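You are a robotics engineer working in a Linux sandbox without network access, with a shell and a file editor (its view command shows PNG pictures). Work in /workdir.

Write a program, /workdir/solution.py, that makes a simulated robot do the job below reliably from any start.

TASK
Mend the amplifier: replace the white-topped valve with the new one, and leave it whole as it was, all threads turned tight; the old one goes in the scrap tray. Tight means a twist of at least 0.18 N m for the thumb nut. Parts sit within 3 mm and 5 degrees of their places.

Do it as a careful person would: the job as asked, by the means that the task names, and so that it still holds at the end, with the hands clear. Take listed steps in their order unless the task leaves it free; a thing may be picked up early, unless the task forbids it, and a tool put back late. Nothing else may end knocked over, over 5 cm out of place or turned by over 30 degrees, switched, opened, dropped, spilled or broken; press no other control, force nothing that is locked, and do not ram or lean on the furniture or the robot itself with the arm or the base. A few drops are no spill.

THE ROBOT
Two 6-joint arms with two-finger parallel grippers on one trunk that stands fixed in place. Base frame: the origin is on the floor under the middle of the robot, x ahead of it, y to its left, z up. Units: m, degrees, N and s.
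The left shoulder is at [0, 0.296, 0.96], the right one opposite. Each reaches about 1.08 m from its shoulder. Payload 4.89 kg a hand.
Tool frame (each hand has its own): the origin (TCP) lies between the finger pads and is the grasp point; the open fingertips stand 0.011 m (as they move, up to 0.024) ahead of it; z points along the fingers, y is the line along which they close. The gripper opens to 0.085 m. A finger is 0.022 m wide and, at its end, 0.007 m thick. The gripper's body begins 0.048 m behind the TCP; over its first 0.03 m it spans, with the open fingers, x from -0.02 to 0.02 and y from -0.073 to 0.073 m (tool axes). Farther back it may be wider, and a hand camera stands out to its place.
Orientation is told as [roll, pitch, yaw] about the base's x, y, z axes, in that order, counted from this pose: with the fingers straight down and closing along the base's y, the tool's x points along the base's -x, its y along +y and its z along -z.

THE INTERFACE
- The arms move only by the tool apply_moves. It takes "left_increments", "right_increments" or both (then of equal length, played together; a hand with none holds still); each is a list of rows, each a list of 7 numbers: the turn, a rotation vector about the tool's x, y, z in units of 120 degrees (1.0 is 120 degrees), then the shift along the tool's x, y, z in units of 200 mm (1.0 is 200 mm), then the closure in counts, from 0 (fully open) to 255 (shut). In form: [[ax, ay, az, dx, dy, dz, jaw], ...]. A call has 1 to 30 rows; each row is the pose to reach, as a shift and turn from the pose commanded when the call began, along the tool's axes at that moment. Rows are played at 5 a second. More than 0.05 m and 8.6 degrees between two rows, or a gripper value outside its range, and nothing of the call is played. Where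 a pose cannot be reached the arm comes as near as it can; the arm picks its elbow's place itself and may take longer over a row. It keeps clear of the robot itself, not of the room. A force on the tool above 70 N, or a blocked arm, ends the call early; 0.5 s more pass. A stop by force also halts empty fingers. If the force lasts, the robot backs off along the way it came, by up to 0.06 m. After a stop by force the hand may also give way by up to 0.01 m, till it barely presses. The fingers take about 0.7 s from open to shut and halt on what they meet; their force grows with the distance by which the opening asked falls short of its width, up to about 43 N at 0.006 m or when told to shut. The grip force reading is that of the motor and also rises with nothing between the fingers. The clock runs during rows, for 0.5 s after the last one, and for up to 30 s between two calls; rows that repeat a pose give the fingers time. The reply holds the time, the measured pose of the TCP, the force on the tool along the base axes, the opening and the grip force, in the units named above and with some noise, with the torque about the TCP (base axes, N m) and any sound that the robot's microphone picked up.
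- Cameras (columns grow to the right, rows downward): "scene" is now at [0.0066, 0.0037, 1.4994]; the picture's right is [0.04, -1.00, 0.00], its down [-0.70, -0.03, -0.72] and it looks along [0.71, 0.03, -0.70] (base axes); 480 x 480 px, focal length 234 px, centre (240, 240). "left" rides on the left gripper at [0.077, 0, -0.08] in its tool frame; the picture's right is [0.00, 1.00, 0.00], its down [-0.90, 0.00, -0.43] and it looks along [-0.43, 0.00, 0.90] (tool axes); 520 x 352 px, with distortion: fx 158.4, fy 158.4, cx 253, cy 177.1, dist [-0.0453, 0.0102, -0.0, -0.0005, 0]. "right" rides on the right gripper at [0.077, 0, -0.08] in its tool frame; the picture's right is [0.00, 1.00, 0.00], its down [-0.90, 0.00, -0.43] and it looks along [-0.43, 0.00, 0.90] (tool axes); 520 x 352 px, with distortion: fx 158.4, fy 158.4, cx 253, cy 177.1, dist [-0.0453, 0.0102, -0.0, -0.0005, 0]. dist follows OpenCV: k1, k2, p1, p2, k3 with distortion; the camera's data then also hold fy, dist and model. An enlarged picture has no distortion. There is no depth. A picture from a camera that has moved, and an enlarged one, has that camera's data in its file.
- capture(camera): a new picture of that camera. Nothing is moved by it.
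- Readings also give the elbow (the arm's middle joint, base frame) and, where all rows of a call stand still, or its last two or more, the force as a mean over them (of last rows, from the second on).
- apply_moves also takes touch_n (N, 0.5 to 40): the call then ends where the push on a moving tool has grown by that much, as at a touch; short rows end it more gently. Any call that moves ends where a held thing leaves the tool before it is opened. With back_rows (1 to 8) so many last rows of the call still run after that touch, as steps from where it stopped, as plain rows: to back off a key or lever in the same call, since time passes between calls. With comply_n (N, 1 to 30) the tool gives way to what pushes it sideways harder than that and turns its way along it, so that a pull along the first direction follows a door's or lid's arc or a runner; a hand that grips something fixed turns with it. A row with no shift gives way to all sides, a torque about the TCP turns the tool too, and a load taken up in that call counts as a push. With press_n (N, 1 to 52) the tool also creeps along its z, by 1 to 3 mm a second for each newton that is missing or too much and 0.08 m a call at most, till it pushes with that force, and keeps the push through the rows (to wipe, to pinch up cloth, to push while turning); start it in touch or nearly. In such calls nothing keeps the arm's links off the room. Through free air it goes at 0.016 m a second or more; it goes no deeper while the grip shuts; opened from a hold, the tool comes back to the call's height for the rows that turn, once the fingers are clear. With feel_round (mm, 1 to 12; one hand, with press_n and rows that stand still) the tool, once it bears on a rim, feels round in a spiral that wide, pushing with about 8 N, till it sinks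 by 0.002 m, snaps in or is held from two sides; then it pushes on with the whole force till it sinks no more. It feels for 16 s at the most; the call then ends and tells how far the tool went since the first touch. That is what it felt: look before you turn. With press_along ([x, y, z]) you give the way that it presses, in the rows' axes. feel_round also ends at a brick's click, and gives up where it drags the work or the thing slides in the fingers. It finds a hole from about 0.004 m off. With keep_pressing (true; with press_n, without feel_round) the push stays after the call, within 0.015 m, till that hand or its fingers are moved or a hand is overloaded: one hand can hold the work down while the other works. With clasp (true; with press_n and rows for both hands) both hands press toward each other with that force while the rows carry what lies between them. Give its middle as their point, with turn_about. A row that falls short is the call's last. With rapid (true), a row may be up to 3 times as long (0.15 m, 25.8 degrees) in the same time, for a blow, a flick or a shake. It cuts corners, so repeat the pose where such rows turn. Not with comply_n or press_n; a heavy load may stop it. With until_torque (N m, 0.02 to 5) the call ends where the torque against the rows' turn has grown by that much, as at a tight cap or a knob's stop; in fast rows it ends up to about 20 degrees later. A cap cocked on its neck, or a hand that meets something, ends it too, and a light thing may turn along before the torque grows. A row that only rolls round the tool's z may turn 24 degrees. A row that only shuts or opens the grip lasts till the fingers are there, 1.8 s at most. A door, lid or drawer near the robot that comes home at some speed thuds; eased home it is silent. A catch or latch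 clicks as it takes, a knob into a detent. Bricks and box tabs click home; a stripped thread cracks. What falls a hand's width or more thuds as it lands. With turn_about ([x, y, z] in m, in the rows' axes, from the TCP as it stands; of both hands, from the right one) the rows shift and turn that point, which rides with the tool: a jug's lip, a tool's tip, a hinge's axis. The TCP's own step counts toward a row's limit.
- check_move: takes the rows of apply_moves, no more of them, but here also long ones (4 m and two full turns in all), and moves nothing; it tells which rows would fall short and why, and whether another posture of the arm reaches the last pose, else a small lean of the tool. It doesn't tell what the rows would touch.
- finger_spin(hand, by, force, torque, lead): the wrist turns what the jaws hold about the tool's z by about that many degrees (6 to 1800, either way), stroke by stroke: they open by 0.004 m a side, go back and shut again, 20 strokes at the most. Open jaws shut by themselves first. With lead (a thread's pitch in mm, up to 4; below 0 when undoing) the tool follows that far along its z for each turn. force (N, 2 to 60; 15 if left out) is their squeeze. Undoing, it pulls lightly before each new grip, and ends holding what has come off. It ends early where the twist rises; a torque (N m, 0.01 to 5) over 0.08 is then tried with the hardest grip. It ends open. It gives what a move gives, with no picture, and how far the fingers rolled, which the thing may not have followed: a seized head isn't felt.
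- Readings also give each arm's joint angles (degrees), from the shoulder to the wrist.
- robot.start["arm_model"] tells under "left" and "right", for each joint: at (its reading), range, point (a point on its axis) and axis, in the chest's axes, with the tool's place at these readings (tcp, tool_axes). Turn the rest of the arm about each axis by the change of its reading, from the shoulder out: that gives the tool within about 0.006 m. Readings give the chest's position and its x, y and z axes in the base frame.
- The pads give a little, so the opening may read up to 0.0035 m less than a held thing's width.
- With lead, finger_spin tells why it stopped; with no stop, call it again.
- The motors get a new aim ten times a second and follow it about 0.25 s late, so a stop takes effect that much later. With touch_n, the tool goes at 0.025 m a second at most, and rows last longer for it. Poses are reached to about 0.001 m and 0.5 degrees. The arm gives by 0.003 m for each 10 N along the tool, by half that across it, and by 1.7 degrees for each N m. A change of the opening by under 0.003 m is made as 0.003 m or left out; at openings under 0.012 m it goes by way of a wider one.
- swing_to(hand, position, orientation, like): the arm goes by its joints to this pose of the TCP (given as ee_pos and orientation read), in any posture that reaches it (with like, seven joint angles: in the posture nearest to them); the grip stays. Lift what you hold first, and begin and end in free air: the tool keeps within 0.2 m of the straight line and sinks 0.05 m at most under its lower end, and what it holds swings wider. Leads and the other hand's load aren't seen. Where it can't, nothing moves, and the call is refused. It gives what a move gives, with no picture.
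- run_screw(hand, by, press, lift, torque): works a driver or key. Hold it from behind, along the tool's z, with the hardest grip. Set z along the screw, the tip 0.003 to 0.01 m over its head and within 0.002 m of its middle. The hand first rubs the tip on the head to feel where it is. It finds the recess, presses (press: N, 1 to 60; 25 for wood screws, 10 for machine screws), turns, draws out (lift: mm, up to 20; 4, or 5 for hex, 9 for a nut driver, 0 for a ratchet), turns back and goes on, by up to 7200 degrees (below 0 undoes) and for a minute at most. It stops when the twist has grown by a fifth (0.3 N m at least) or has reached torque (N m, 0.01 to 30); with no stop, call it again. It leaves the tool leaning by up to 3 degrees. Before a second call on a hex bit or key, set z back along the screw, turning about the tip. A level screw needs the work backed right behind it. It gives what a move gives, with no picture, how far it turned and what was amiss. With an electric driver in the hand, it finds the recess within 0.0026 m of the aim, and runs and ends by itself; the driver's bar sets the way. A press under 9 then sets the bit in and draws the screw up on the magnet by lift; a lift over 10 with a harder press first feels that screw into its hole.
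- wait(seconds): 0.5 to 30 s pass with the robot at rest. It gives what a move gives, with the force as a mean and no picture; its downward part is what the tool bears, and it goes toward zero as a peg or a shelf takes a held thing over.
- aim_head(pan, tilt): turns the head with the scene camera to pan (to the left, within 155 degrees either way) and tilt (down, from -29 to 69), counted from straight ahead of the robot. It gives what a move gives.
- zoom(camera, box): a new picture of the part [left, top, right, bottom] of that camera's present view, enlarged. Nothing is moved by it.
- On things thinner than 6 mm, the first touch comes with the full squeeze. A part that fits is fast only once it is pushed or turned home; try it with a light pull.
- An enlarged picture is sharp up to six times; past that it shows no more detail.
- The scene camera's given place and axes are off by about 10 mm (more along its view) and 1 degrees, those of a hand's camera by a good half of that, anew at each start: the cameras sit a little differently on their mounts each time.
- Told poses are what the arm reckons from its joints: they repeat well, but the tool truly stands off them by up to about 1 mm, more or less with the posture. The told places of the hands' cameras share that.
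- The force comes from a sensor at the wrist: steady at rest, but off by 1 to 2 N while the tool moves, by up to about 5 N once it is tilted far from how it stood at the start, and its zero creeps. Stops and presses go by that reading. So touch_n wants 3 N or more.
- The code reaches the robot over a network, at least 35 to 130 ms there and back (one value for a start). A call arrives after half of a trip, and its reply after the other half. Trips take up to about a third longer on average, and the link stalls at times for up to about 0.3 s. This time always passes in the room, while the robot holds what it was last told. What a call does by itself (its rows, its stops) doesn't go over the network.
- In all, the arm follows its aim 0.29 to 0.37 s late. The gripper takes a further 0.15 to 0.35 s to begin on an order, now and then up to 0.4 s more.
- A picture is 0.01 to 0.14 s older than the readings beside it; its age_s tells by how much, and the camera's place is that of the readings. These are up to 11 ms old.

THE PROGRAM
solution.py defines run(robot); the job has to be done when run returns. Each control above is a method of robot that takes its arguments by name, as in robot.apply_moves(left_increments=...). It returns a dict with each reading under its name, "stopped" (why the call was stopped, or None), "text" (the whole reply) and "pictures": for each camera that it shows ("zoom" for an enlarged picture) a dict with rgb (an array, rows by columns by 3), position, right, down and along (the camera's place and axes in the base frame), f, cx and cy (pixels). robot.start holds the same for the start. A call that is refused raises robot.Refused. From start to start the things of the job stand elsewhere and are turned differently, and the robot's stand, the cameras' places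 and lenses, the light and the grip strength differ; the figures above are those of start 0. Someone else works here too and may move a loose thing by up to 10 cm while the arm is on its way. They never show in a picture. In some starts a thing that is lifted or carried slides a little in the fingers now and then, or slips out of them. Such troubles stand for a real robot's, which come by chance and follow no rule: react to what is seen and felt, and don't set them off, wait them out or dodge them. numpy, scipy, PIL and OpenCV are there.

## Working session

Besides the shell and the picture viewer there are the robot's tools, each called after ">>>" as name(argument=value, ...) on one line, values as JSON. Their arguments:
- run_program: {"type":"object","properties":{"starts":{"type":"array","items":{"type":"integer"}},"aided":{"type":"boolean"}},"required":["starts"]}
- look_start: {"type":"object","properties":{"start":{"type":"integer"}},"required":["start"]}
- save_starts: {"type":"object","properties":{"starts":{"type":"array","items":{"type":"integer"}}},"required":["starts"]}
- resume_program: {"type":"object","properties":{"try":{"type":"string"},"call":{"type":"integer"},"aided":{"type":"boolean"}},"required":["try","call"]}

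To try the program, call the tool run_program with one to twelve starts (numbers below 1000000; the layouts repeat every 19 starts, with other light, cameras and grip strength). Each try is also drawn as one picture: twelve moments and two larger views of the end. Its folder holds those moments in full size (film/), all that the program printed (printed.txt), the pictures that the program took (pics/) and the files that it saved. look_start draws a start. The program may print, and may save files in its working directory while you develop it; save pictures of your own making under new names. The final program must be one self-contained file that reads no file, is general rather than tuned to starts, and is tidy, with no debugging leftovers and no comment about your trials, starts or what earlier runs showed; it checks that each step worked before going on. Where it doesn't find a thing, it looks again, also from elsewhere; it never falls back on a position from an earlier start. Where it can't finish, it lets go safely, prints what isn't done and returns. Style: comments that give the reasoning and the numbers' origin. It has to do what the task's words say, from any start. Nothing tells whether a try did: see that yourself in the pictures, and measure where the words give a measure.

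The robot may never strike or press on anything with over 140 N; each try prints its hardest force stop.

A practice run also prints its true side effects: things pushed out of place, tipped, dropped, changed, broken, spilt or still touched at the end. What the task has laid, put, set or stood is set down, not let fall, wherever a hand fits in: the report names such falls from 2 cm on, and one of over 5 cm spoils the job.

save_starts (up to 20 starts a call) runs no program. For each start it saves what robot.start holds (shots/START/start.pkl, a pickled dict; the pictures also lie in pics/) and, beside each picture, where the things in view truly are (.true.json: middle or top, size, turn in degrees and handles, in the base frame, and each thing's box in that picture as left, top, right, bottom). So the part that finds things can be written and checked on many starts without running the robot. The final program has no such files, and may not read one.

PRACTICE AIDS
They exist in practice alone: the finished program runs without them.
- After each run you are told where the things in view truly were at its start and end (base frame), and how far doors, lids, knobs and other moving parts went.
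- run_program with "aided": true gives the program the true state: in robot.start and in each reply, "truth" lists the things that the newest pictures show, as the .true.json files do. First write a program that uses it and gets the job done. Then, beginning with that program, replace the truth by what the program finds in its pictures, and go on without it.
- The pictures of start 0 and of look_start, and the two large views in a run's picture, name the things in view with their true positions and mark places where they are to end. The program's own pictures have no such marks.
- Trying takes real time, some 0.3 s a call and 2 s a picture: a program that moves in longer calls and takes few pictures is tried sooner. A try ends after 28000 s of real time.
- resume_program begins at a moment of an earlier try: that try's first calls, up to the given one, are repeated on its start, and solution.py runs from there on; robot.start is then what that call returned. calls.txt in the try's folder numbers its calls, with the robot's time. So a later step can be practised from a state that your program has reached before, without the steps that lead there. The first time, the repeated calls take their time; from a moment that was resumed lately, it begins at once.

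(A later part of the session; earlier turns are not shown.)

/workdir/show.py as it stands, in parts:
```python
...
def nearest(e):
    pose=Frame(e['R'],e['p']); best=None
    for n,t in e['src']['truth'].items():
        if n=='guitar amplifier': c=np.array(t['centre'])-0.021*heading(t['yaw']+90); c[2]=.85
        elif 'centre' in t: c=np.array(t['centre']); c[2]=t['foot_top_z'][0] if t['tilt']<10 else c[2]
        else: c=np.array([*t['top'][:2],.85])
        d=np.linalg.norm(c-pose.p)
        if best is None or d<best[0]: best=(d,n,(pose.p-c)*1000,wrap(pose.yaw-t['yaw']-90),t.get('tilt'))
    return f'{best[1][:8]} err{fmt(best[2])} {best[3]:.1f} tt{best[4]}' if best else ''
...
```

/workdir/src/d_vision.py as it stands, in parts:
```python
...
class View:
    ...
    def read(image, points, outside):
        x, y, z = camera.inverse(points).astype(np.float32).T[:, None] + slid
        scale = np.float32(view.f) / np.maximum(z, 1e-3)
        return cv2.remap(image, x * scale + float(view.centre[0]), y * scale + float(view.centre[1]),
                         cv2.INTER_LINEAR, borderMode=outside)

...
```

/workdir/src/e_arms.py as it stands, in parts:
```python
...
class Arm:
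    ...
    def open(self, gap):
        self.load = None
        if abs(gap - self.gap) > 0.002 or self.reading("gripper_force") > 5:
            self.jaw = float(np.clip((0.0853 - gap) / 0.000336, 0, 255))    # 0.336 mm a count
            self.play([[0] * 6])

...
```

>>> run_program(starts=[1,4,12], aided=true)

```text
start 1: the program ran to its end; ended at 141 s after 79 calls; force stops 0; side effects: va cage is still touched; va nut is still touched; picture: runs/014_start1/film.png
truly, at the start (base frame, m): guitar amplifier middle [0.633, -0.173, 0.926], turned -93.0 degrees; valve cage middle [0.612, -0.172, 0.948], turned -93.0 degrees; brown output valve middle [0.61, -0.214, 0.934], turned -93.0 degrees; new valve middle [0.606, 0.125, 0.904], turned -72.0 degrees; thumb nut middle [0.612, -0.172, 0.998], turned -93.0 degrees; white-topped valve middle [0.614, -0.129, 0.937], turned -93.0 degrees; scrap top [0.623, 0.242, 0.854], turned -84.0 degrees
truly, at the end (base frame, m): guitar amplifier middle [0.633, -0.173, 0.926], turned -93.0 degrees; valve cage middle [0.612, -0.172, 0.948], turned -93.0 degrees; brown output valve middle [0.61, -0.215, 0.934], turned -93.0 degrees; new valve middle [0.606, 0.125, 0.904], turned -72.0 degrees; thumb nut middle [0.536, -0.159, 0.888], turned 109.0 degrees; white-topped valve middle [0.614, -0.129, 0.937], turned -93.0 degrees; scrap top [0.623, 0.242, 0.854], turned -84.0 degrees; valve holder middle [0.606, 0.125, 0.861], turned -72.0 degrees; guitar tuner middle [0.85, -0.18, 0.865], turned -90.0 degrees; offcut dish middle [0.855, 0.02, 0.871], turned -90.0 degrees; scrap tray middle [0.623, 0.242, 0.865], turned -84.0 degrees
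truly, parts that move: tuner power key slides from 0 (shut) to 2 (open) mm: -0 at the start, -0 to -0 on the way, -0 at the end
Stopped, because the right arm fell short of [ 0.53 -0.16  0.9 ]. Not done: take off the thumb nut; take off the cage; put the white-topped valve in the tray; fit the new valve; put the cage back; put the nut back and tighten it.
time 141.1

start 4: the program ran to its end; ended at 201 s after 108 calls; force stops 0; side effects: none; picture: runs/014_start4/film.png
truly, at the start (base frame, m): guitar amplifier middle [0.65, 0.373, 0.926], turned -49.0 degrees; valve cage middle [0.634, 0.359, 0.948], turned -49.0 degrees; brown output valve middle [0.663, 0.327, 0.934], turned -49.0 degrees; new valve middle [0.497, 0.485, 0.904], turned -47.0 degrees; thumb nut middle [0.634, 0.359, 0.998], turned -49.0 degrees; white-topped valve middle [0.606, 0.392, 0.937], turned -49.0 degrees; scrap top [0.283, 0.646, 0.854], turned -35.0 degrees; valve holder middle [0.497, 0.485, 0.861], turned -47.0 degrees; scrap tray middle [0.283, 0.646, 0.865], turned -35.0 degrees
truly, at the end (base frame, m): guitar amplifier middle [0.65, 0.373, 0.926], turned -49.0 degrees; valve cage middle [0.635, 0.359, 0.948], turned -49.0 degrees; brown output valve middle [0.663, 0.327, 0.934], turned -49.0 degrees; new valve middle [0.497, 0.485, 0.904], turned -47.0 degrees; thumb nut middle [0.794, 0.192, 0.857], turned -116.0 degrees; white-topped valve middle [0.606, 0.392, 0.937], turned -49.0 degrees; scrap top [0.283, 0.646, 0.854], turned -35.0 degrees; valve holder middle [0.497, 0.485, 0.861], turned -47.0 degrees; tuner power key middle [0.814, 0.439, 0.875], slid to -0.0 (shut 0.0, open 0.002); guitar tuner middle [0.799, 0.474, 0.865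], turned -45.0 degrees; guitar pick middle [0.838, 0.377, 0.857], turned -25.0 degrees; guitar pick middle [0.881, 0.377, 0.857], turned 15.0 degrees; offcut dish middle [0.661, 0.619, 0.871], turned -45.0 degrees
truly, parts that move: a string tuning key turns from -3600 (shut) to 1080 (open) degrees: 0 at the start, 0 to 0 on the way, 0 at the end; d string tuning key turns from -3600 (shut) to 1080 (open) degrees: 0 at the start, 0 to 0 on the way, 0 at the end; tuner power key slides from 0 (shut) to 2 (open) mm: -0 at the start, -0 to -0 on the way, -0 at the end; low e string tuning key turns from -3600 (shut) to 1080 (open) degrees: 0 at the start, 0 to 0 on the way, 0 at the end
Stopped, because the cage could not be gripped. Not done: take off the cage; put the white-topped valve in the tray; fit the new valve; put the cage back; put the nut back and tighten it.
time 201.4

start 12: the program ran to its end; ended at 143 s after 77 calls; force stops 0; side effects: va nut is still touched; picture: runs/014_start12/film.png
truly, at the start (base frame, m): guitar amplifier middle [0.45, -0.125, 0.926], turned -89.0 degrees; valve cage middle [0.429, -0.125, 0.948], turned -89.0 degrees; brown output valve middle [0.43, -0.168, 0.934], turned -89.0 degrees; new valve middle [0.493, 0.102, 0.904], turned -116.0 degrees; thumb nut middle [0.429, -0.125, 0.998], turned -89.0 degrees; white-topped valve middle [0.428, -0.082, 0.937], turned -89.0 degrees; scrap top [0.5, 0.325, 0.854], turned -98.0 degrees; guitar pick middle [0.659, -0.225, 0.857], turned -70.0 degrees; valve holder middle [0.493, 0.102, 0.861], turned -116.0 degrees; guitar pick middle [0.689, -0.256, 0.857], turned -30.0 degrees; guitar tuner middle [0.7, -0.13, 0.865], turned -90.0 degrees
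truly, at the end (base frame, m): guitar amplifier middle [0.45, -0.125, 0.926], turned -89.0 degrees; valve cage middle [0.429, -0.125, 0.948], turned -89.0 degrees; brown output valve middle [0.43, -0.168, 0.934], turned -89.0 degrees; new valve middle [0.493, 0.102, 0.904], turned -116.0 degrees; thumb nut middle [0.43, -0.125, 1.026], turned -73.0 degrees; white-topped valve middle [0.428, -0.082, 0.937], turned -89.0 degrees; scrap top [0.5, 0.325, 0.854], turned -98.0 degrees; valve holder middle [0.493, 0.102, 0.861], turned -116.0 degrees; guitar pick middle [0.659, -0.225, 0.857], turned -70.0 degrees; guitar tuner middle [0.7, -0.13, 0.865], turned -90.0 degrees; scrap tray middle [0.5, 0.325, 0.865], turned -98.0 degrees; offcut dish middle [0.705, 0.07, 0.871], turned -90.0 degrees
truly, parts that move: tuner power key slides from 0 (shut) to 2 (open) mm: -0 at the start, -0 to -0 on the way, -0 at the end; a string tuning key turns from -3600 (shut) to 1080 (open) degrees: 0 at the start, 0 to 0 on the way, 0 at the end
Stopped, because the right arm does not reach [ 0.4  -0.31  1.04]. Not done: take off the thumb nut; take off the cage; put the white-topped valve in the tray; fit the new valve; put the cage back; put the nut back and tighten it.
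time 142.8
```

```bash
cd /workdir; wc -l src/*; python3 show.py 014_start1 all | cut -c1-190 | awk 'NR<48 || NR>78'; python3 show.py 014_start4 see | cut -c1-190 | tail -22
```

```text
   71 src/a_base.py
  136 src/b_shapes.py
  107 src/c_things.py
  208 src/d_vision.py
  222 src/e_arms.py
  571 src/f_job.py
 1315 total
1 0.0 survey LOC s r0.5 s=0.54 d[-31.0 -132.8 0.2] 0.8 tilt0.0 guitar a err[6.0 5.1 0.2] 0.8 tt0
3 0.0 survey LOC s r0.03 s=0.67 d[-1.5 -0.0 1.2] 0.0 tilt0.0 guitar a err[4.5 5.1 1.4] 0.8 tt0
4 6.3 rest/travel l n7 [399.3 380.1 1219.7] [-0.1 0.0 0.0] F[-0.3 -1.2 0.3] Tz-0.02 g85.1/0   
5 8.6 rest/travel r n8 [399.4 -500.6 1220.2] [0.2 -0.1 0.1] F[0.0 0.0 0.5] Tz-0.01 g85.1/0   
6 11.6 calibrate/travel r n11 [617.1 -167.3 1119.4] [-0.5 0.1 -2.0] F[0.1 -1.0 0.2] Tz-0.01 g85.1/0   
1 0.0 survey LOC s r0.5 s=0.58 d[164.9 -50.9 0.1] -0.4 tilt0.0 guitar a err[23.5 13.8 0.1] -0.7 tt0
3 0.0 survey LOC s r0.03 s=0.71 d[-1.2 -0.7 0.8] -0.2 tilt0.0 guitar a err[22.3 13.1 0.9] -0.9 tt0Traceback (most recent call last):
  File "/workdir/show.py", line 44, in <module>
    if e['kind']!='pic' and (mode=='all' or (mode=='see')==(e['kind']!='move')): print(line(e))
                                                                                       ~~~~^^^
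  File "/workdir/show.py", line 32, in line
    return f"{e['i']} {e['t']} {e['tag'][-48:]} {e['kind'][:3].upper()} {e['src']['cam'][0]} r{e.get('radius','')} s={e['score']:.2f} d{fmt((pose.p-g.p)*1000)} {wrap(pose.yaw-g.yaw):.1f} tilt{pose.tilt:.1f} {nearest(e)}"
                                                                                                                                                                                                                ~~~~~~~^^^
  File "/workdir/show.py", line 21, in nearest
    elif 'centre' in t: c=np.array(t['centre']); c[2]=t['foot_top_z'][0] if t['tilt']<10 else c[2]
                                                                            ~^^^^^^^^
KeyError: 'tilt'
Traceback (most recent call last):
  File "/workdir/show.py", line 44, in <module>
    if e['kind']!='pic' and (mode=='all' or (mode=='see')==(e['kind']!='move')): print(line(e))
                                                                                       ~~~~^^^
  File "/workdir/show.py", line 32, in line
    return f"{e['i']} {e['t']} {e['tag'][-48:]} {e['kind'][:3].upper()} {e['src']['cam'][0]} r{e.get('radius','')} s={e['score']:.2f} d{fmt((pose.p-g.p)*1000)} {wrap(pose.yaw-g.yaw):.1f} tilt{pose.tilt:.1f} {nearest(e)}"
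                                                                                                                                                                                                                ~~~~~~~^^^
  File "/workdir/show.py", line 21, in nearest
    elif 'centre' in t: c=np.array(t['centre']); c[2]=t['foot_top_z'][0] if t['tilt']<10 else c[2]
                                                                            ~^^^^^^^^
KeyError: 'tilt'
```

```bash
cd /workdir; python3 - <<'E'
s=open('show.py').read()
s=s.replace("""        if n=='guitar amplifier'""","""        if not any(w in n for w in('amplifier','valve','nut','scrap')) or n in('valve holder','scrap tray'): continue
        t.setdefault('tilt',0)
        if n=='guitar amplifier'""")
open('show.py','w').write(s)
E
python3 show.py 014_start1 all | cut -c1-170 | awk 'NR<48 || NR>78'; python3 show.py 014_start4 see | cut -c1-170 | tail -22
```

```text
1 0.0 survey LOC s r0.5 s=0.54 d[-31.0 -132.8 0.2] 0.8 tilt0.0 guitar a err[6.0 5.1 0.2] 0.8 tt0
3 0.0 survey LOC s r0.03 s=0.67 d[-1.5 -0.0 1.2] 0.0 tilt0.0 guitar a err[4.5 5.1 1.4] 0.8 tt0
4 6.3 rest/travel l n7 [399.3 380.1 1219.7] [-0.1 0.0 0.0] F[-0.3 -1.2 0.3] Tz-0.02 g85.1/0   
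5 8.6 rest/travel r n8 [399.4 -500.6 1220.2] [0.2 -0.1 0.1] F[0.0 0.0 0.5] Tz-0.01 g85.1/0   
6 11.6 calibrate/travel r n11 [617.1 -167.3 1119.4] [-0.5 0.1 -2.0] F[0.1 -1.0 0.2] Tz-0.01 g85.1/0   
8 11.6 survey/calibrate LOC r r0.05 s=0.69 d[-7.2 -8.3 -2.9] -0.8 tilt0.0 guitar a err[-2.7 -3.2 -1.5] 0.0 tt0
9 14.2 calibrate/travel r n9 [610.0 -174.7 1099.4] [-0.1 0.1 -73.3] F[-0.7 -0.1 0.7] Tz0.0 g85.1/0   
11 14.2 survey/calibrate LOC r r0.018 s=0.72 d[-2.5 4.7 -0.7] 0.1 tilt0.0 guitar a err[-5.2 1.5 -2.2] 0.1 tt0
12 19.3 calibrate/travel r n21 [606.4 -170.7 1087.1] [0.1 -0.3 87.2] F[-0.4 -0.3 0.0] Tz-0.01 g85.1/0   
14 19.3 survey/calibrate LOC r r0.018 s=0.70 d[7.6 -2.4 0.0] -0.0 tilt0.0 guitar a err[2.4 -0.9 -2.1] 0.1 tt0
15 23.4 calibrate/travel r n16 [495.5 -166.6 1068.2] [0.1 -35.2 -3.1] F[-0.7 -1.6 -0.4] Tz0.14 g85.1/0   
17 23.4 survey/calibrate LOC r r0.018 s=0.79 d[-2.4 -2.1 -0.1] 0.0 tilt0.0 guitar a err[-0.0 -3.0 -2.2] 0.1 tt0
20 23.4 survey/spot LOC s r0.55 s=0.87 d[6.6 411.7 0.4] 10.7 tilt0.0 scrap err[-5.3 -1.3 1.5] 1.8 tt0
22 23.4 survey/spot LOC s r0.015 s=0.87 d[2.3 2.2 -0.6] 9.3 tilt0.0 scrap err[-3.0 0.9 1.0] 0.4 tt0
24 23.4 survey/spot LOC s r0.55 s=0.44 d[-6.8 297.0 -0.1] 20.3 tilt0.0 new valv err[-1.7 1.0 -6.9] -0.6 tt0
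26 23.4 survey/spot LOC s r0.015 s=0.64 d[0.3 0.1 -0.1] 20.8 tilt0.0 new valv err[-1.4 1.1 -7.0] -0.1 tt0
27 36.0 choose_spots/overlook/travel r n5 [579.9 -168.8 1100.4] [-0.4 -0.2 -2.8] F[-0.4 -0.3 0.5] Tz-0.01 g85.1/0   
29 37.6 take_off_nut r n1 [580.4 -169.4 1100.6] [-0.4 -0.2 -2.9] F[-0.4 -0.5 -0.2] Tz-0.01 g42.0/0   
30 38.8 travel r n3 [610.9 -170.4 1052.3] [0.2 0.3 -2.8] F[-1.0 -0.8 0.2] Tz0.0 g42.0/0   
32 38.8 take_off_nut LOC r r0.008 s=0.66 d[0.1 -0.1 -0.2] 0.0 tilt0.0 thumb nu err[-0.7 0.9 1.0] 0.1 tt0
33 40.8 stand_round_nut r n6 [611.6 -171.2 1022.3] [0.1 -0.2 -2.8] F[-0.6 0.0 0.0] Tz-0.01 g42.0/0 {'touch_n': 5}  
34 41.6 stand_round_nut r n1 [611.6 -171.2 1022.4] [0.2 -0.2 -2.8] F[-0.6 -0.3 -0.1] Tz-0.01 g42.0/0   
35 42.5 stand_round_nut r n1 [610.7 -171.2 1023.5] [-0.4 0.3 -2.8] F[-0.5 -0.1 0.4] Tz-0.01 g42.0/0   
36 44.6 stand_round_nut r n9 [610.5 -171.1 1013.7] [-0.3 0.3 -2.8] F[0.0 -0.4 0.7] Tz0.0 g42.0/0 {'touch_n': 3.5} STOP 
37 45.5 stand_round_nut r n1 [611.6 -171.0 1017.4] [0.2 -0.2 -3.3] F[-0.7 0.0 -0.5] Tz-0.01 g42.0/0   
38 46.7 stroke_start r n1 [611.4 -171.1 1017.7] [0.2 -0.2 -3.3] F[-0.7 -0.1 -0.6] Tz-0.01 g37.2/0   
39 48.7 stroke_start r n6 [611.4 -171.2 1017.6] [-0.2 -0.1 -143.4] F[-0.8 -0.1 0.2] Tz-0.01 g37.2/0   
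40 50.1 take_off_nut r n1 [611.3 -171.0 1017.6] [-0.2 -0.1 -143.5] F[-0.8 0.2 0.0] Tz-0.02 g25.5/29   
41 53.5 take_off_nut r n14 [611.3 -170.8 1018.1] [-0.1 0.1 166.9] F[-0.5 -0.4 -0.1] Tz-0.04 g25.5/29   
42 54.7 is_threaded r n6 [611.3 -170.8 1018.1] [-0.1 0.1 166.8] F[-0.8 -0.6 -0.1] Tz-0.01 g25.5/29 {'touch_n': 4} STOP 
43 55.9 stroke_start r n1 [611.3 -170.8 1018.1] [-0.1 0.1 166.8] F[-0.3 0.1 -0.3] Tz-0.01 g36.7/0   
44 59.4 stroke_start r n14 [611.6 -170.7 1018.1] [0.0 0.0 -143.7] F[0.0 -0.3 -0.4] Tz-0.02 g36.7/0   
45 60.2 stroke_start r n1 [611.6 -170.8 1018.0] [0.0 0.0 -143.6] F[0.0 -0.2 -0.2] Tz-0.02 g36.7/0   
46 61.0 stroke_start r n1 [611.7 -171.7 1017.3] [0.0 0.0 -143.6] F[-0.6 -0.8 -0.1] Tz-0.01 g36.7/0   
47 62.3 take_off_nut r n1 [610.5 -171.6 1017.4] [0.0 0.0 -143.6] F[-4.0 -0.7 0.7] Tz-0.02 g26.0/29   
48 65.7 take_off_nut r n14 [610.4 -170.5 1018.0] [-0.2 -0.3 166.6] F[-3.2 1.2 -0.6] Tz-0.03 g26.0/29   
49 66.9 is_threaded r n6 [610.4 -170.5 1018.0] [-0.2 -0.4 166.7] F[0.0 -0.5 -0.8] Tz0.02 g26.0/29 {'touch_n': 4} STOP 
50 68.1 stroke_start r n1 [611.3 -171.6 1018.2] [-0.3 0.1 166.2] F[0.0 0.1 -0.1] Tz-0.01 g37.5/0   
51 71.5 stroke_start r n14 [611.3 -171.5 1018.3] [0.0 -0.2 -143.6] F[-0.5 0.0 0.2] Tz0.0 g37.5/0   
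52 72.4 stroke_start r n1 [611.1 -171.5 1017.3] [-0.1 0.5 -143.4] F[-0.4 -0.3 0.0] Tz-0.01 g37.5/0   
53 73.2 stroke_start r n1 [611.7 -170.4 1017.2] [0.0 -0.2 -143.4] F[-0.3 0.0 -0.1] Tz-0.01 g37.5/0   
54 74.5 take_off_nut r n1 [611.8 -170.7 1017.4] [0.1 -0.2 -143.9] F[3.0 0.2 -0.6] Tz-0.01 g25.5/28   
55 77.9 take_off_nut r n14 [611.4 -170.7 1017.8] [0.2 0.1 166.5] F[3.2 -0.2 -0.3] Tz-0.03 g25.5/29   
56 79.1 is_threaded r n6 [611.4 -170.7 1017.8] [0.2 0.1 166.3] F[0.1 -0.5 -0.2] Tz0.02 g25.5/29 {'touch_n': 4} STOP 
57 80.4 stroke_start r n1 [611.4 -170.7 1017.9] [0.2 0.1 166.3] F[-0.3 -0.3 0.0] Tz0.0 g37.5/0   
58 83.9 stroke_start r n14 [611.1 -170.7 1018.0] [0.0 -0.2 -143.6] F[-0.4 0.0 0.4] Tz-0.01 g37.5/0   
59 84.7 stroke_start r n1 [611.4 -170.5 1017.5] [0.0 -0.2 -143.5] F[0.0 -0.2 0.5] Tz-0.02 g37.5/0   
3 0.0 survey LOC s r0.03 s=0.71 d[-1.2 -0.7 0.8] -0.2 tilt0.0 guitar a err[22.3 13.1 0.9] -0.9 tt0
8 11.2 survey/calibrate LOC l r0.05 s=0.71 d[-20.1 -10.6 3.2] 0.8 tilt0.0 guitar a err[2.2 2.4 4.2] -0.1 tt0
11 14.1 survey/calibrate LOC l r0.018 s=0.69 d[1.4 -2.9 0.9] 0.0 tilt0.0 guitar a err[3.6 -0.4 5.0] -0.1 tt0
14 19.2 survey/calibrate LOC l r0.018 s=0.69 d[-4.3 1.3 0.1] 0.0 tilt0.0 guitar a err[-0.6 0.9 5.1] -0.1 tt0
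17 24.2 survey/calibrate LOC l r0.018 s=0.78 d[0.9 -0.0 0.8] -0.1 tilt0.0 guitar a err[0.3 0.8 5.9] -0.2 tt0
20 24.2 survey/spot LOC s r0.55 s=0.87 d[-346.0 287.1 -0.8] 13.3 tilt0.0 scrap err[6.5 0.3 0.3] -0.8 tt0
22 24.2 survey/spot LOC s r0.015 s=0.84 d[2.9 3.0 -2.1] 13.9 tilt0.0 scrap err[9.4 3.3 -1.7] -0.2 tt0
24 24.2 survey/spot LOC s r0.55 s=0.40 d[-134.4 127.5 -0.1] 1.4 tilt0.0 new valv err[4.2 1.7 -6.9] -0.7 tt0
26 24.2 survey/spot LOC s r0.015 s=0.60 d[-0.0 0.4 -0.4] 1.6 tilt0.0 new valv err[4.1 2.1 -7.3] -0.6 tt0
32 38.8 take_off_nut LOC l r0.008 s=0.70 d[0.1 -0.0 -0.1] 0.0 tilt0.0 thumb nu err[1.6 0.2 1.1] -0.1 tt0
97 161.9 take_off_cage/pick/watch/see LOC l r0.015 s=0.17 d[-18.7 21.7 -0.7] -0.0 tilt0.0 white-to err[10.8 -11.1 14.5] -0.2 tt0
100 165.4 take_off_cage/pick/watch/find_again/see LOC l r0.13 s=0.72 d[0.5 0.1 0.1] 0.0 tilt0.0 valve ca err[1.0 0.3 1.3] -0.1 tt0
103 169.1 take_off_cage/pick/watch/see LOC l r0.015 s=0.17 d[-19.2 21.4 -0.2] 0.0 tilt0.0 white-to err[10.8 -11.3 15.0] -0.0 tt0
106 172.4 take_off_cage/pick/watch/find_again/see LOC l r0.13 s=0.73 d[-0.4 -0.4 -0.2] 0.0 tilt0.0 valve ca err[0.6 -0.1 1.1] -0.1 tt0
109 176.1 take_off_cage/pick/watch/see LOC l r0.015 s=0.16 d[-18.8 21.7 -0.4] 0.1 tilt0.0 white-to err[10.7 -11.3 14.7] -0.0 tt0
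112 179.6 take_off_cage/pick/watch/find_again/see LOC l r0.13 s=0.72 d[0.1 0.2 0.0] -0.0 tilt0.0 valve ca err[0.7 0.1 1.2] -0.1 tt0
115 183.3 take_off_cage/pick/watch/see LOC l r0.015 s=0.15 d[-18.7 21.8 -0.4] -0.0 tilt0.0 white-to err[11.0 -11.2 14.8] -0.1 tt0
118 186.9 take_off_cage/pick/watch/find_again/see LOC l r0.13 s=0.73 d[0.0 0.1 -0.0] 0.0 tilt0.0 valve ca err[0.7 0.2 1.1] -0.0 tt0
121 190.7 take_off_cage/pick/watch/see LOC l r0.015 s=0.16 d[-18.7 21.9 -0.4] -0.1 tilt0.0 white-to err[11.0 -10.9 14.7] -0.1 tt0
124 194.2 take_off_cage/pick/watch/find_again/see LOC l r0.13 s=0.73 d[0.0 -0.1 -0.0] -0.0 tilt0.0 valve ca err[0.7 0.1 1.1] -0.1 tt0
127 197.9 take_off_cage/pick/watch/see LOC l r0.015 s=0.16 d[-18.8 21.5 -0.5] 0.0 tilt0.0 white-to err[11.0 -11.4 14.7] -0.0 tt0
130 201.4 take_off_cage/pick/watch/find_again/see LOC l r0.13 s=0.72 d[0.0 0.1 0.1] 0.0 tilt0.0 valve ca err[0.8 0.2 1.2] -0.0 tt0
```

```bash
cd /workdir && ls && wc -l src/* && cat src/a_base.py src/b_shapes.py
```

```text
aided1.py
build.py
dev.py
dump.py
ex1.py
ex2.py
ex3.py
ex4.py
ex5.py
ex6.py
ex7.py
ex8.py
ex9.py
lib0.py
lib1.py
mont.py
off.py
ortho.py
pics
reach.py
runs
shots
show.py
solution.py
src
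start0
v
   71 src/a_base.py
  136 src/b_shapes.py
  107 src/c_things.py
  208 src/d_vision.py
  222 src/e_arms.py
  571 src/f_job.py
 1315 total
from collections import namedtuple

import cv2
import numpy as np
from scipy.spatial.transform import Rotation

MM = 0.001
UP = np.array([0.0, 0.0, 1.0])
TOOL_DOWN = np.diag([-1.0, 1.0, -1.0])      # tool axes at orientation [0, 0, 0]


# ---------------------------------------------------------------- geometry

def turn(vector):
    """Rotation matrix of a rotation vector (radians)."""
    return cv2.Rodrigues(np.asarray(vector, float))[0]


def turn_of(matrix):
    """Rotation vector (radians) of a rotation matrix."""
    return Rotation.from_matrix(matrix).as_rotvec()


def heading(yaw):
    return np.array([np.cos(np.radians(yaw)), np.sin(np.radians(yaw)), 0.0])


def bearing(vector):
    return np.degrees(np.arctan2(vector[1], vector[0]))


def wrap(angle, period=360):
    return (angle + period / 2) % period - period / 2


def span(a, b):
    """Distance between two points as seen from above."""
    return float(np.hypot(a[0] - b[0], a[1] - b[1]))


class Frame:
    """A rigid pose: axes R (as columns) and origin p."""

    def __init__(self, R, p):
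        self.R, self.p = np.array(R, float), np.array(p, float)

    @staticmethod
    def standing(p, yaw):
        return Frame(turn(UP * np.radians(yaw)), p)

    def __call__(self, points):
        return np.asarray(points) @ self.R.T + self.p

    def __matmul__(self, other):
        return Frame(self.R @ other.R, self(other.p))

    @property
    def inverse(self):
        return Frame(self.R.T, -self.R.T @ self.p)

    @property
    def yaw(self):
        return bearing(self.R[:, 0])

    @property
    def tilt(self):
        return np.degrees(np.arccos(np.clip(self.R[2, 2], -1, 1)))

    def moved(self, shift=(0, 0, 0), rotation=(0, 0, 0)):
        """Shifted and turned about its own origin, both told in base axes."""
        return Frame(turn(rotation) @ self.R, self.p + shift)


# ---------------------------------------------------------------- shapes

class Shape:
    """What a thing looks like: solids (to hide what is behind them), edges
    and coloured surface points.  It is described in mm and kept in m."""

    def __init__(self, pitch, grain=4):
        self.pitch = pitch                  # spacing of the edge points, mm
        self.grain = grain * MM             # the coarsest step with which a search still finds it
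        self.solids = []                    # (low corner, high corner, is an upright cylinder)
        self.rods = np.zeros((0, 4))        # points on cylinders' axes, with the radius
        self.lines = np.zeros((0, 6))       # edge points, with the tangent
        self.spots = np.zeros((0, 6))       # surface points, with the colour

    def edge(self, *corners):
        for a, b in zip(corners, corners[1:]):
            a, b = np.array(a, float), np.array(b, float)
            length = np.linalg.norm(b - a)
            n = max(1, round(length / self.pitch))
            points = a + (np.arange(n)[:, None] + 0.5) / n * (b - a)
            self.lines = np.r_[self.lines, np.c_[points * MM, np.tile((b - a) / length, (n, 1))]]
        return self

    def ring(self, centre, radius, start=0, end=360, axes=((1, 0, 0), (0, 1, 0))):
        n = max(round((end - start) / 30), round(np.radians(end - start) * radius / self.pitch))
        u, v = np.array(axes, float)
        a = np.radians(start + (end - start) * (np.arange(n)[:, None] + 0.5) / n)
        points = centre + radius * (u * np.cos(a) + v * np.sin(a))
        self.lines = np.r_[self.lines, np.c_[points * MM, v * np.cos(a) - u * np.sin(a)]]
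        return self

    def outline(self, x0, x1, y0, y1, z, corner=0):
        """A level rectangle, without its rounded corners."""
        for x in (x0, x1):
            self.edge((x, y0 + corner, z), (x, y1 - corner, z))
        for y in (y0, y1):
            self.edge((x0 + corner, y, z), (x1 - corner, y, z))
        return self

    def block(self, x0, x1, y0, y1, z0, z1, edges=True):
        self.solids.append((np.array([x0, y0, z0]) * MM, np.array([x1, y1, z1]) * MM, False))
        if edges:
            self.outline(x0, x1, y0, y1, z0, 2).outline(x0, x1, y0, y1, z1, 2)
            for x in (x0, x1):
                for y in (y0, y1):
                    self.edge((x, y, z0), (x, y, z1))
        return self

    def rod(self, x, y, radius, z0, z1, edges=True):
        """An upright cylinder; its two outlines depend on where it is seen from."""
        lo, hi = np.array([x - radius, y - radius, z0]), np.array([x + radius, y + radius, z1])
        self.solids.append((lo * MM, hi * MM, True))
        if edges:
            n = max(2, round((z1 - z0) / self.pitch))
            heights = z0 + (z1 - z0) * (np.arange(n) + 0.5) / n
            self.rods = np.r_[self.rods, np.array([[x, y, z, radius] for z in heights]) * MM]
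        return self

    def paint(self, colour, xs, ys, zs):
        points = np.stack(np.meshgrid(xs, ys, zs), -1).reshape(-1, 3)
        self.spots = np.r_[self.spots, np.c_[points * MM, np.tile(colour, (len(points), 1))]]
        return self

    def paint_round(self, colour, x, y, radius, zs, n=12):
        for a in np.arange(n) * 2 * np.pi / n:
            self.paint(colour, [x + radius * np.cos(a)], [y + radius * np.sin(a)], zs)
        return self

    def add(self, other, offset=(0, 0, 0)):
        offset = np.array(offset) * MM
        self.solids += [(lo + offset, hi + offset, rounded) for lo, hi, rounded in other.solids]
        for name in ("rods", "lines", "spots"):
            rows = getattr(other, name)
            setattr(self, name, np.r_[getattr(self, name), np.c_[rows[:, :3] + offset, rows[:, 3:]]])
        return self

    @property
    def bounds(self):
        return np.min([s[0] for s in self.solids], 0), np.max([s[1] for s in self.solids], 0)

    @property
    def middle(self):
        return np.mean(self.bounds, 0)

    @property
    def radius(self):
        return np.linalg.norm(np.subtract(*self.bounds)) / 2

    def distance(self, points):
        """How far the nearest of the points stays from the solids (each taken as a box)."""
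        return min(np.linalg.norm(np.maximum(np.maximum(lo - points, points - hi), 0), axis=1).min()
                   for lo, hi, _ in self.solids)

    def edges(self, eye):
        """Points and tangents of all edges, for an eye given in the shape's frame."""
        parts, axis, radius = [self.lines], self.rods[:, :3], self.rods[:, 3:]
        dx, dy = (eye - axis).T[:2]
        half = np.arccos(np.minimum(radius[:, 0] / np.hypot(dx, dy), 1))
        for a in (np.arctan2(dy, dx) - half, np.arctan2(dy, dx) + half):
            points = axis + radius * np.c_[np.cos(a), np.sin(a), 0 * a]
            parts.append(np.c_[points, np.tile(UP, (len(a), 1))][half > 0.8])    # none when seen end on
        rows = np.vstack(parts)
        return rows[:, :3], rows[:, 3:]

    def hides(self, eye, points):
        """Which points lie behind a solid.  The solids are taken 0.3 mm small,
        so that they do not hide their own surface."""
        lo, hi, rounded = (np.array(column) for column in zip(*self.solids))
        lo, hi, rays = lo + 0.3 * MM - eye, hi - 0.3 * MM - eye, (points - eye + 1e-12).T
        enter, leave = 0, 1
        for k in range(3):
            a, b = lo[:, k:k + 1] / rays[k], hi[:, k:k + 1] / rays[k]
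            enter, leave = np.maximum(enter, np.minimum(a, b)), np.minimum(leave, np.maximum(a, b))
        axis, radius = (lo + hi)[rounded, :2] / 2, (hi - lo)[rounded, :1] / 2
        a, b = rays[0] ** 2 + rays[1] ** 2, axis @ rays[:2]
        root = np.sqrt(np.maximum(b * b - a * ((axis ** 2).sum(1, keepdims=True) - radius ** 2), 0))
        enter[rounded], leave[rounded] = np.maximum(enter[rounded], (b - root) / a), np.minimum(leave[rounded], (b + root) / a)
        return (enter < leave).any(0)


def fingertip(gap):
    """How far the fingertips stand ahead of the TCP at an opening (found by touch)."""
    return float(np.interp(gap, [0.026, 0.035, 0.058, 0.085], [0.0247, 0.0241, 0.020, 0.0117]))


def gripper_shape(gap):
    """The pads, links and body, a little oversize: what the hand hides from its camera."""
    shape, half, tip = Shape(10), gap / 2 / MM, fingertip(gap) / MM
    for side in (-1, 1):
        for inner, outer, x, z0, z1 in ((half - 0.5, half + 11, 13, tip - 45, tip + 2),
                                        (half + 5, half + 19, 13, tip - 45, tip - 12),
                                        (half + 3, 80, 21, -90, tip - 30)):
            shape.block(-x, x, *sorted((side * inner, side * outer)), z0, z1, edges=False)
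    return shape.block(-40, 40, -50, 50, -120, -55, edges=False)
```

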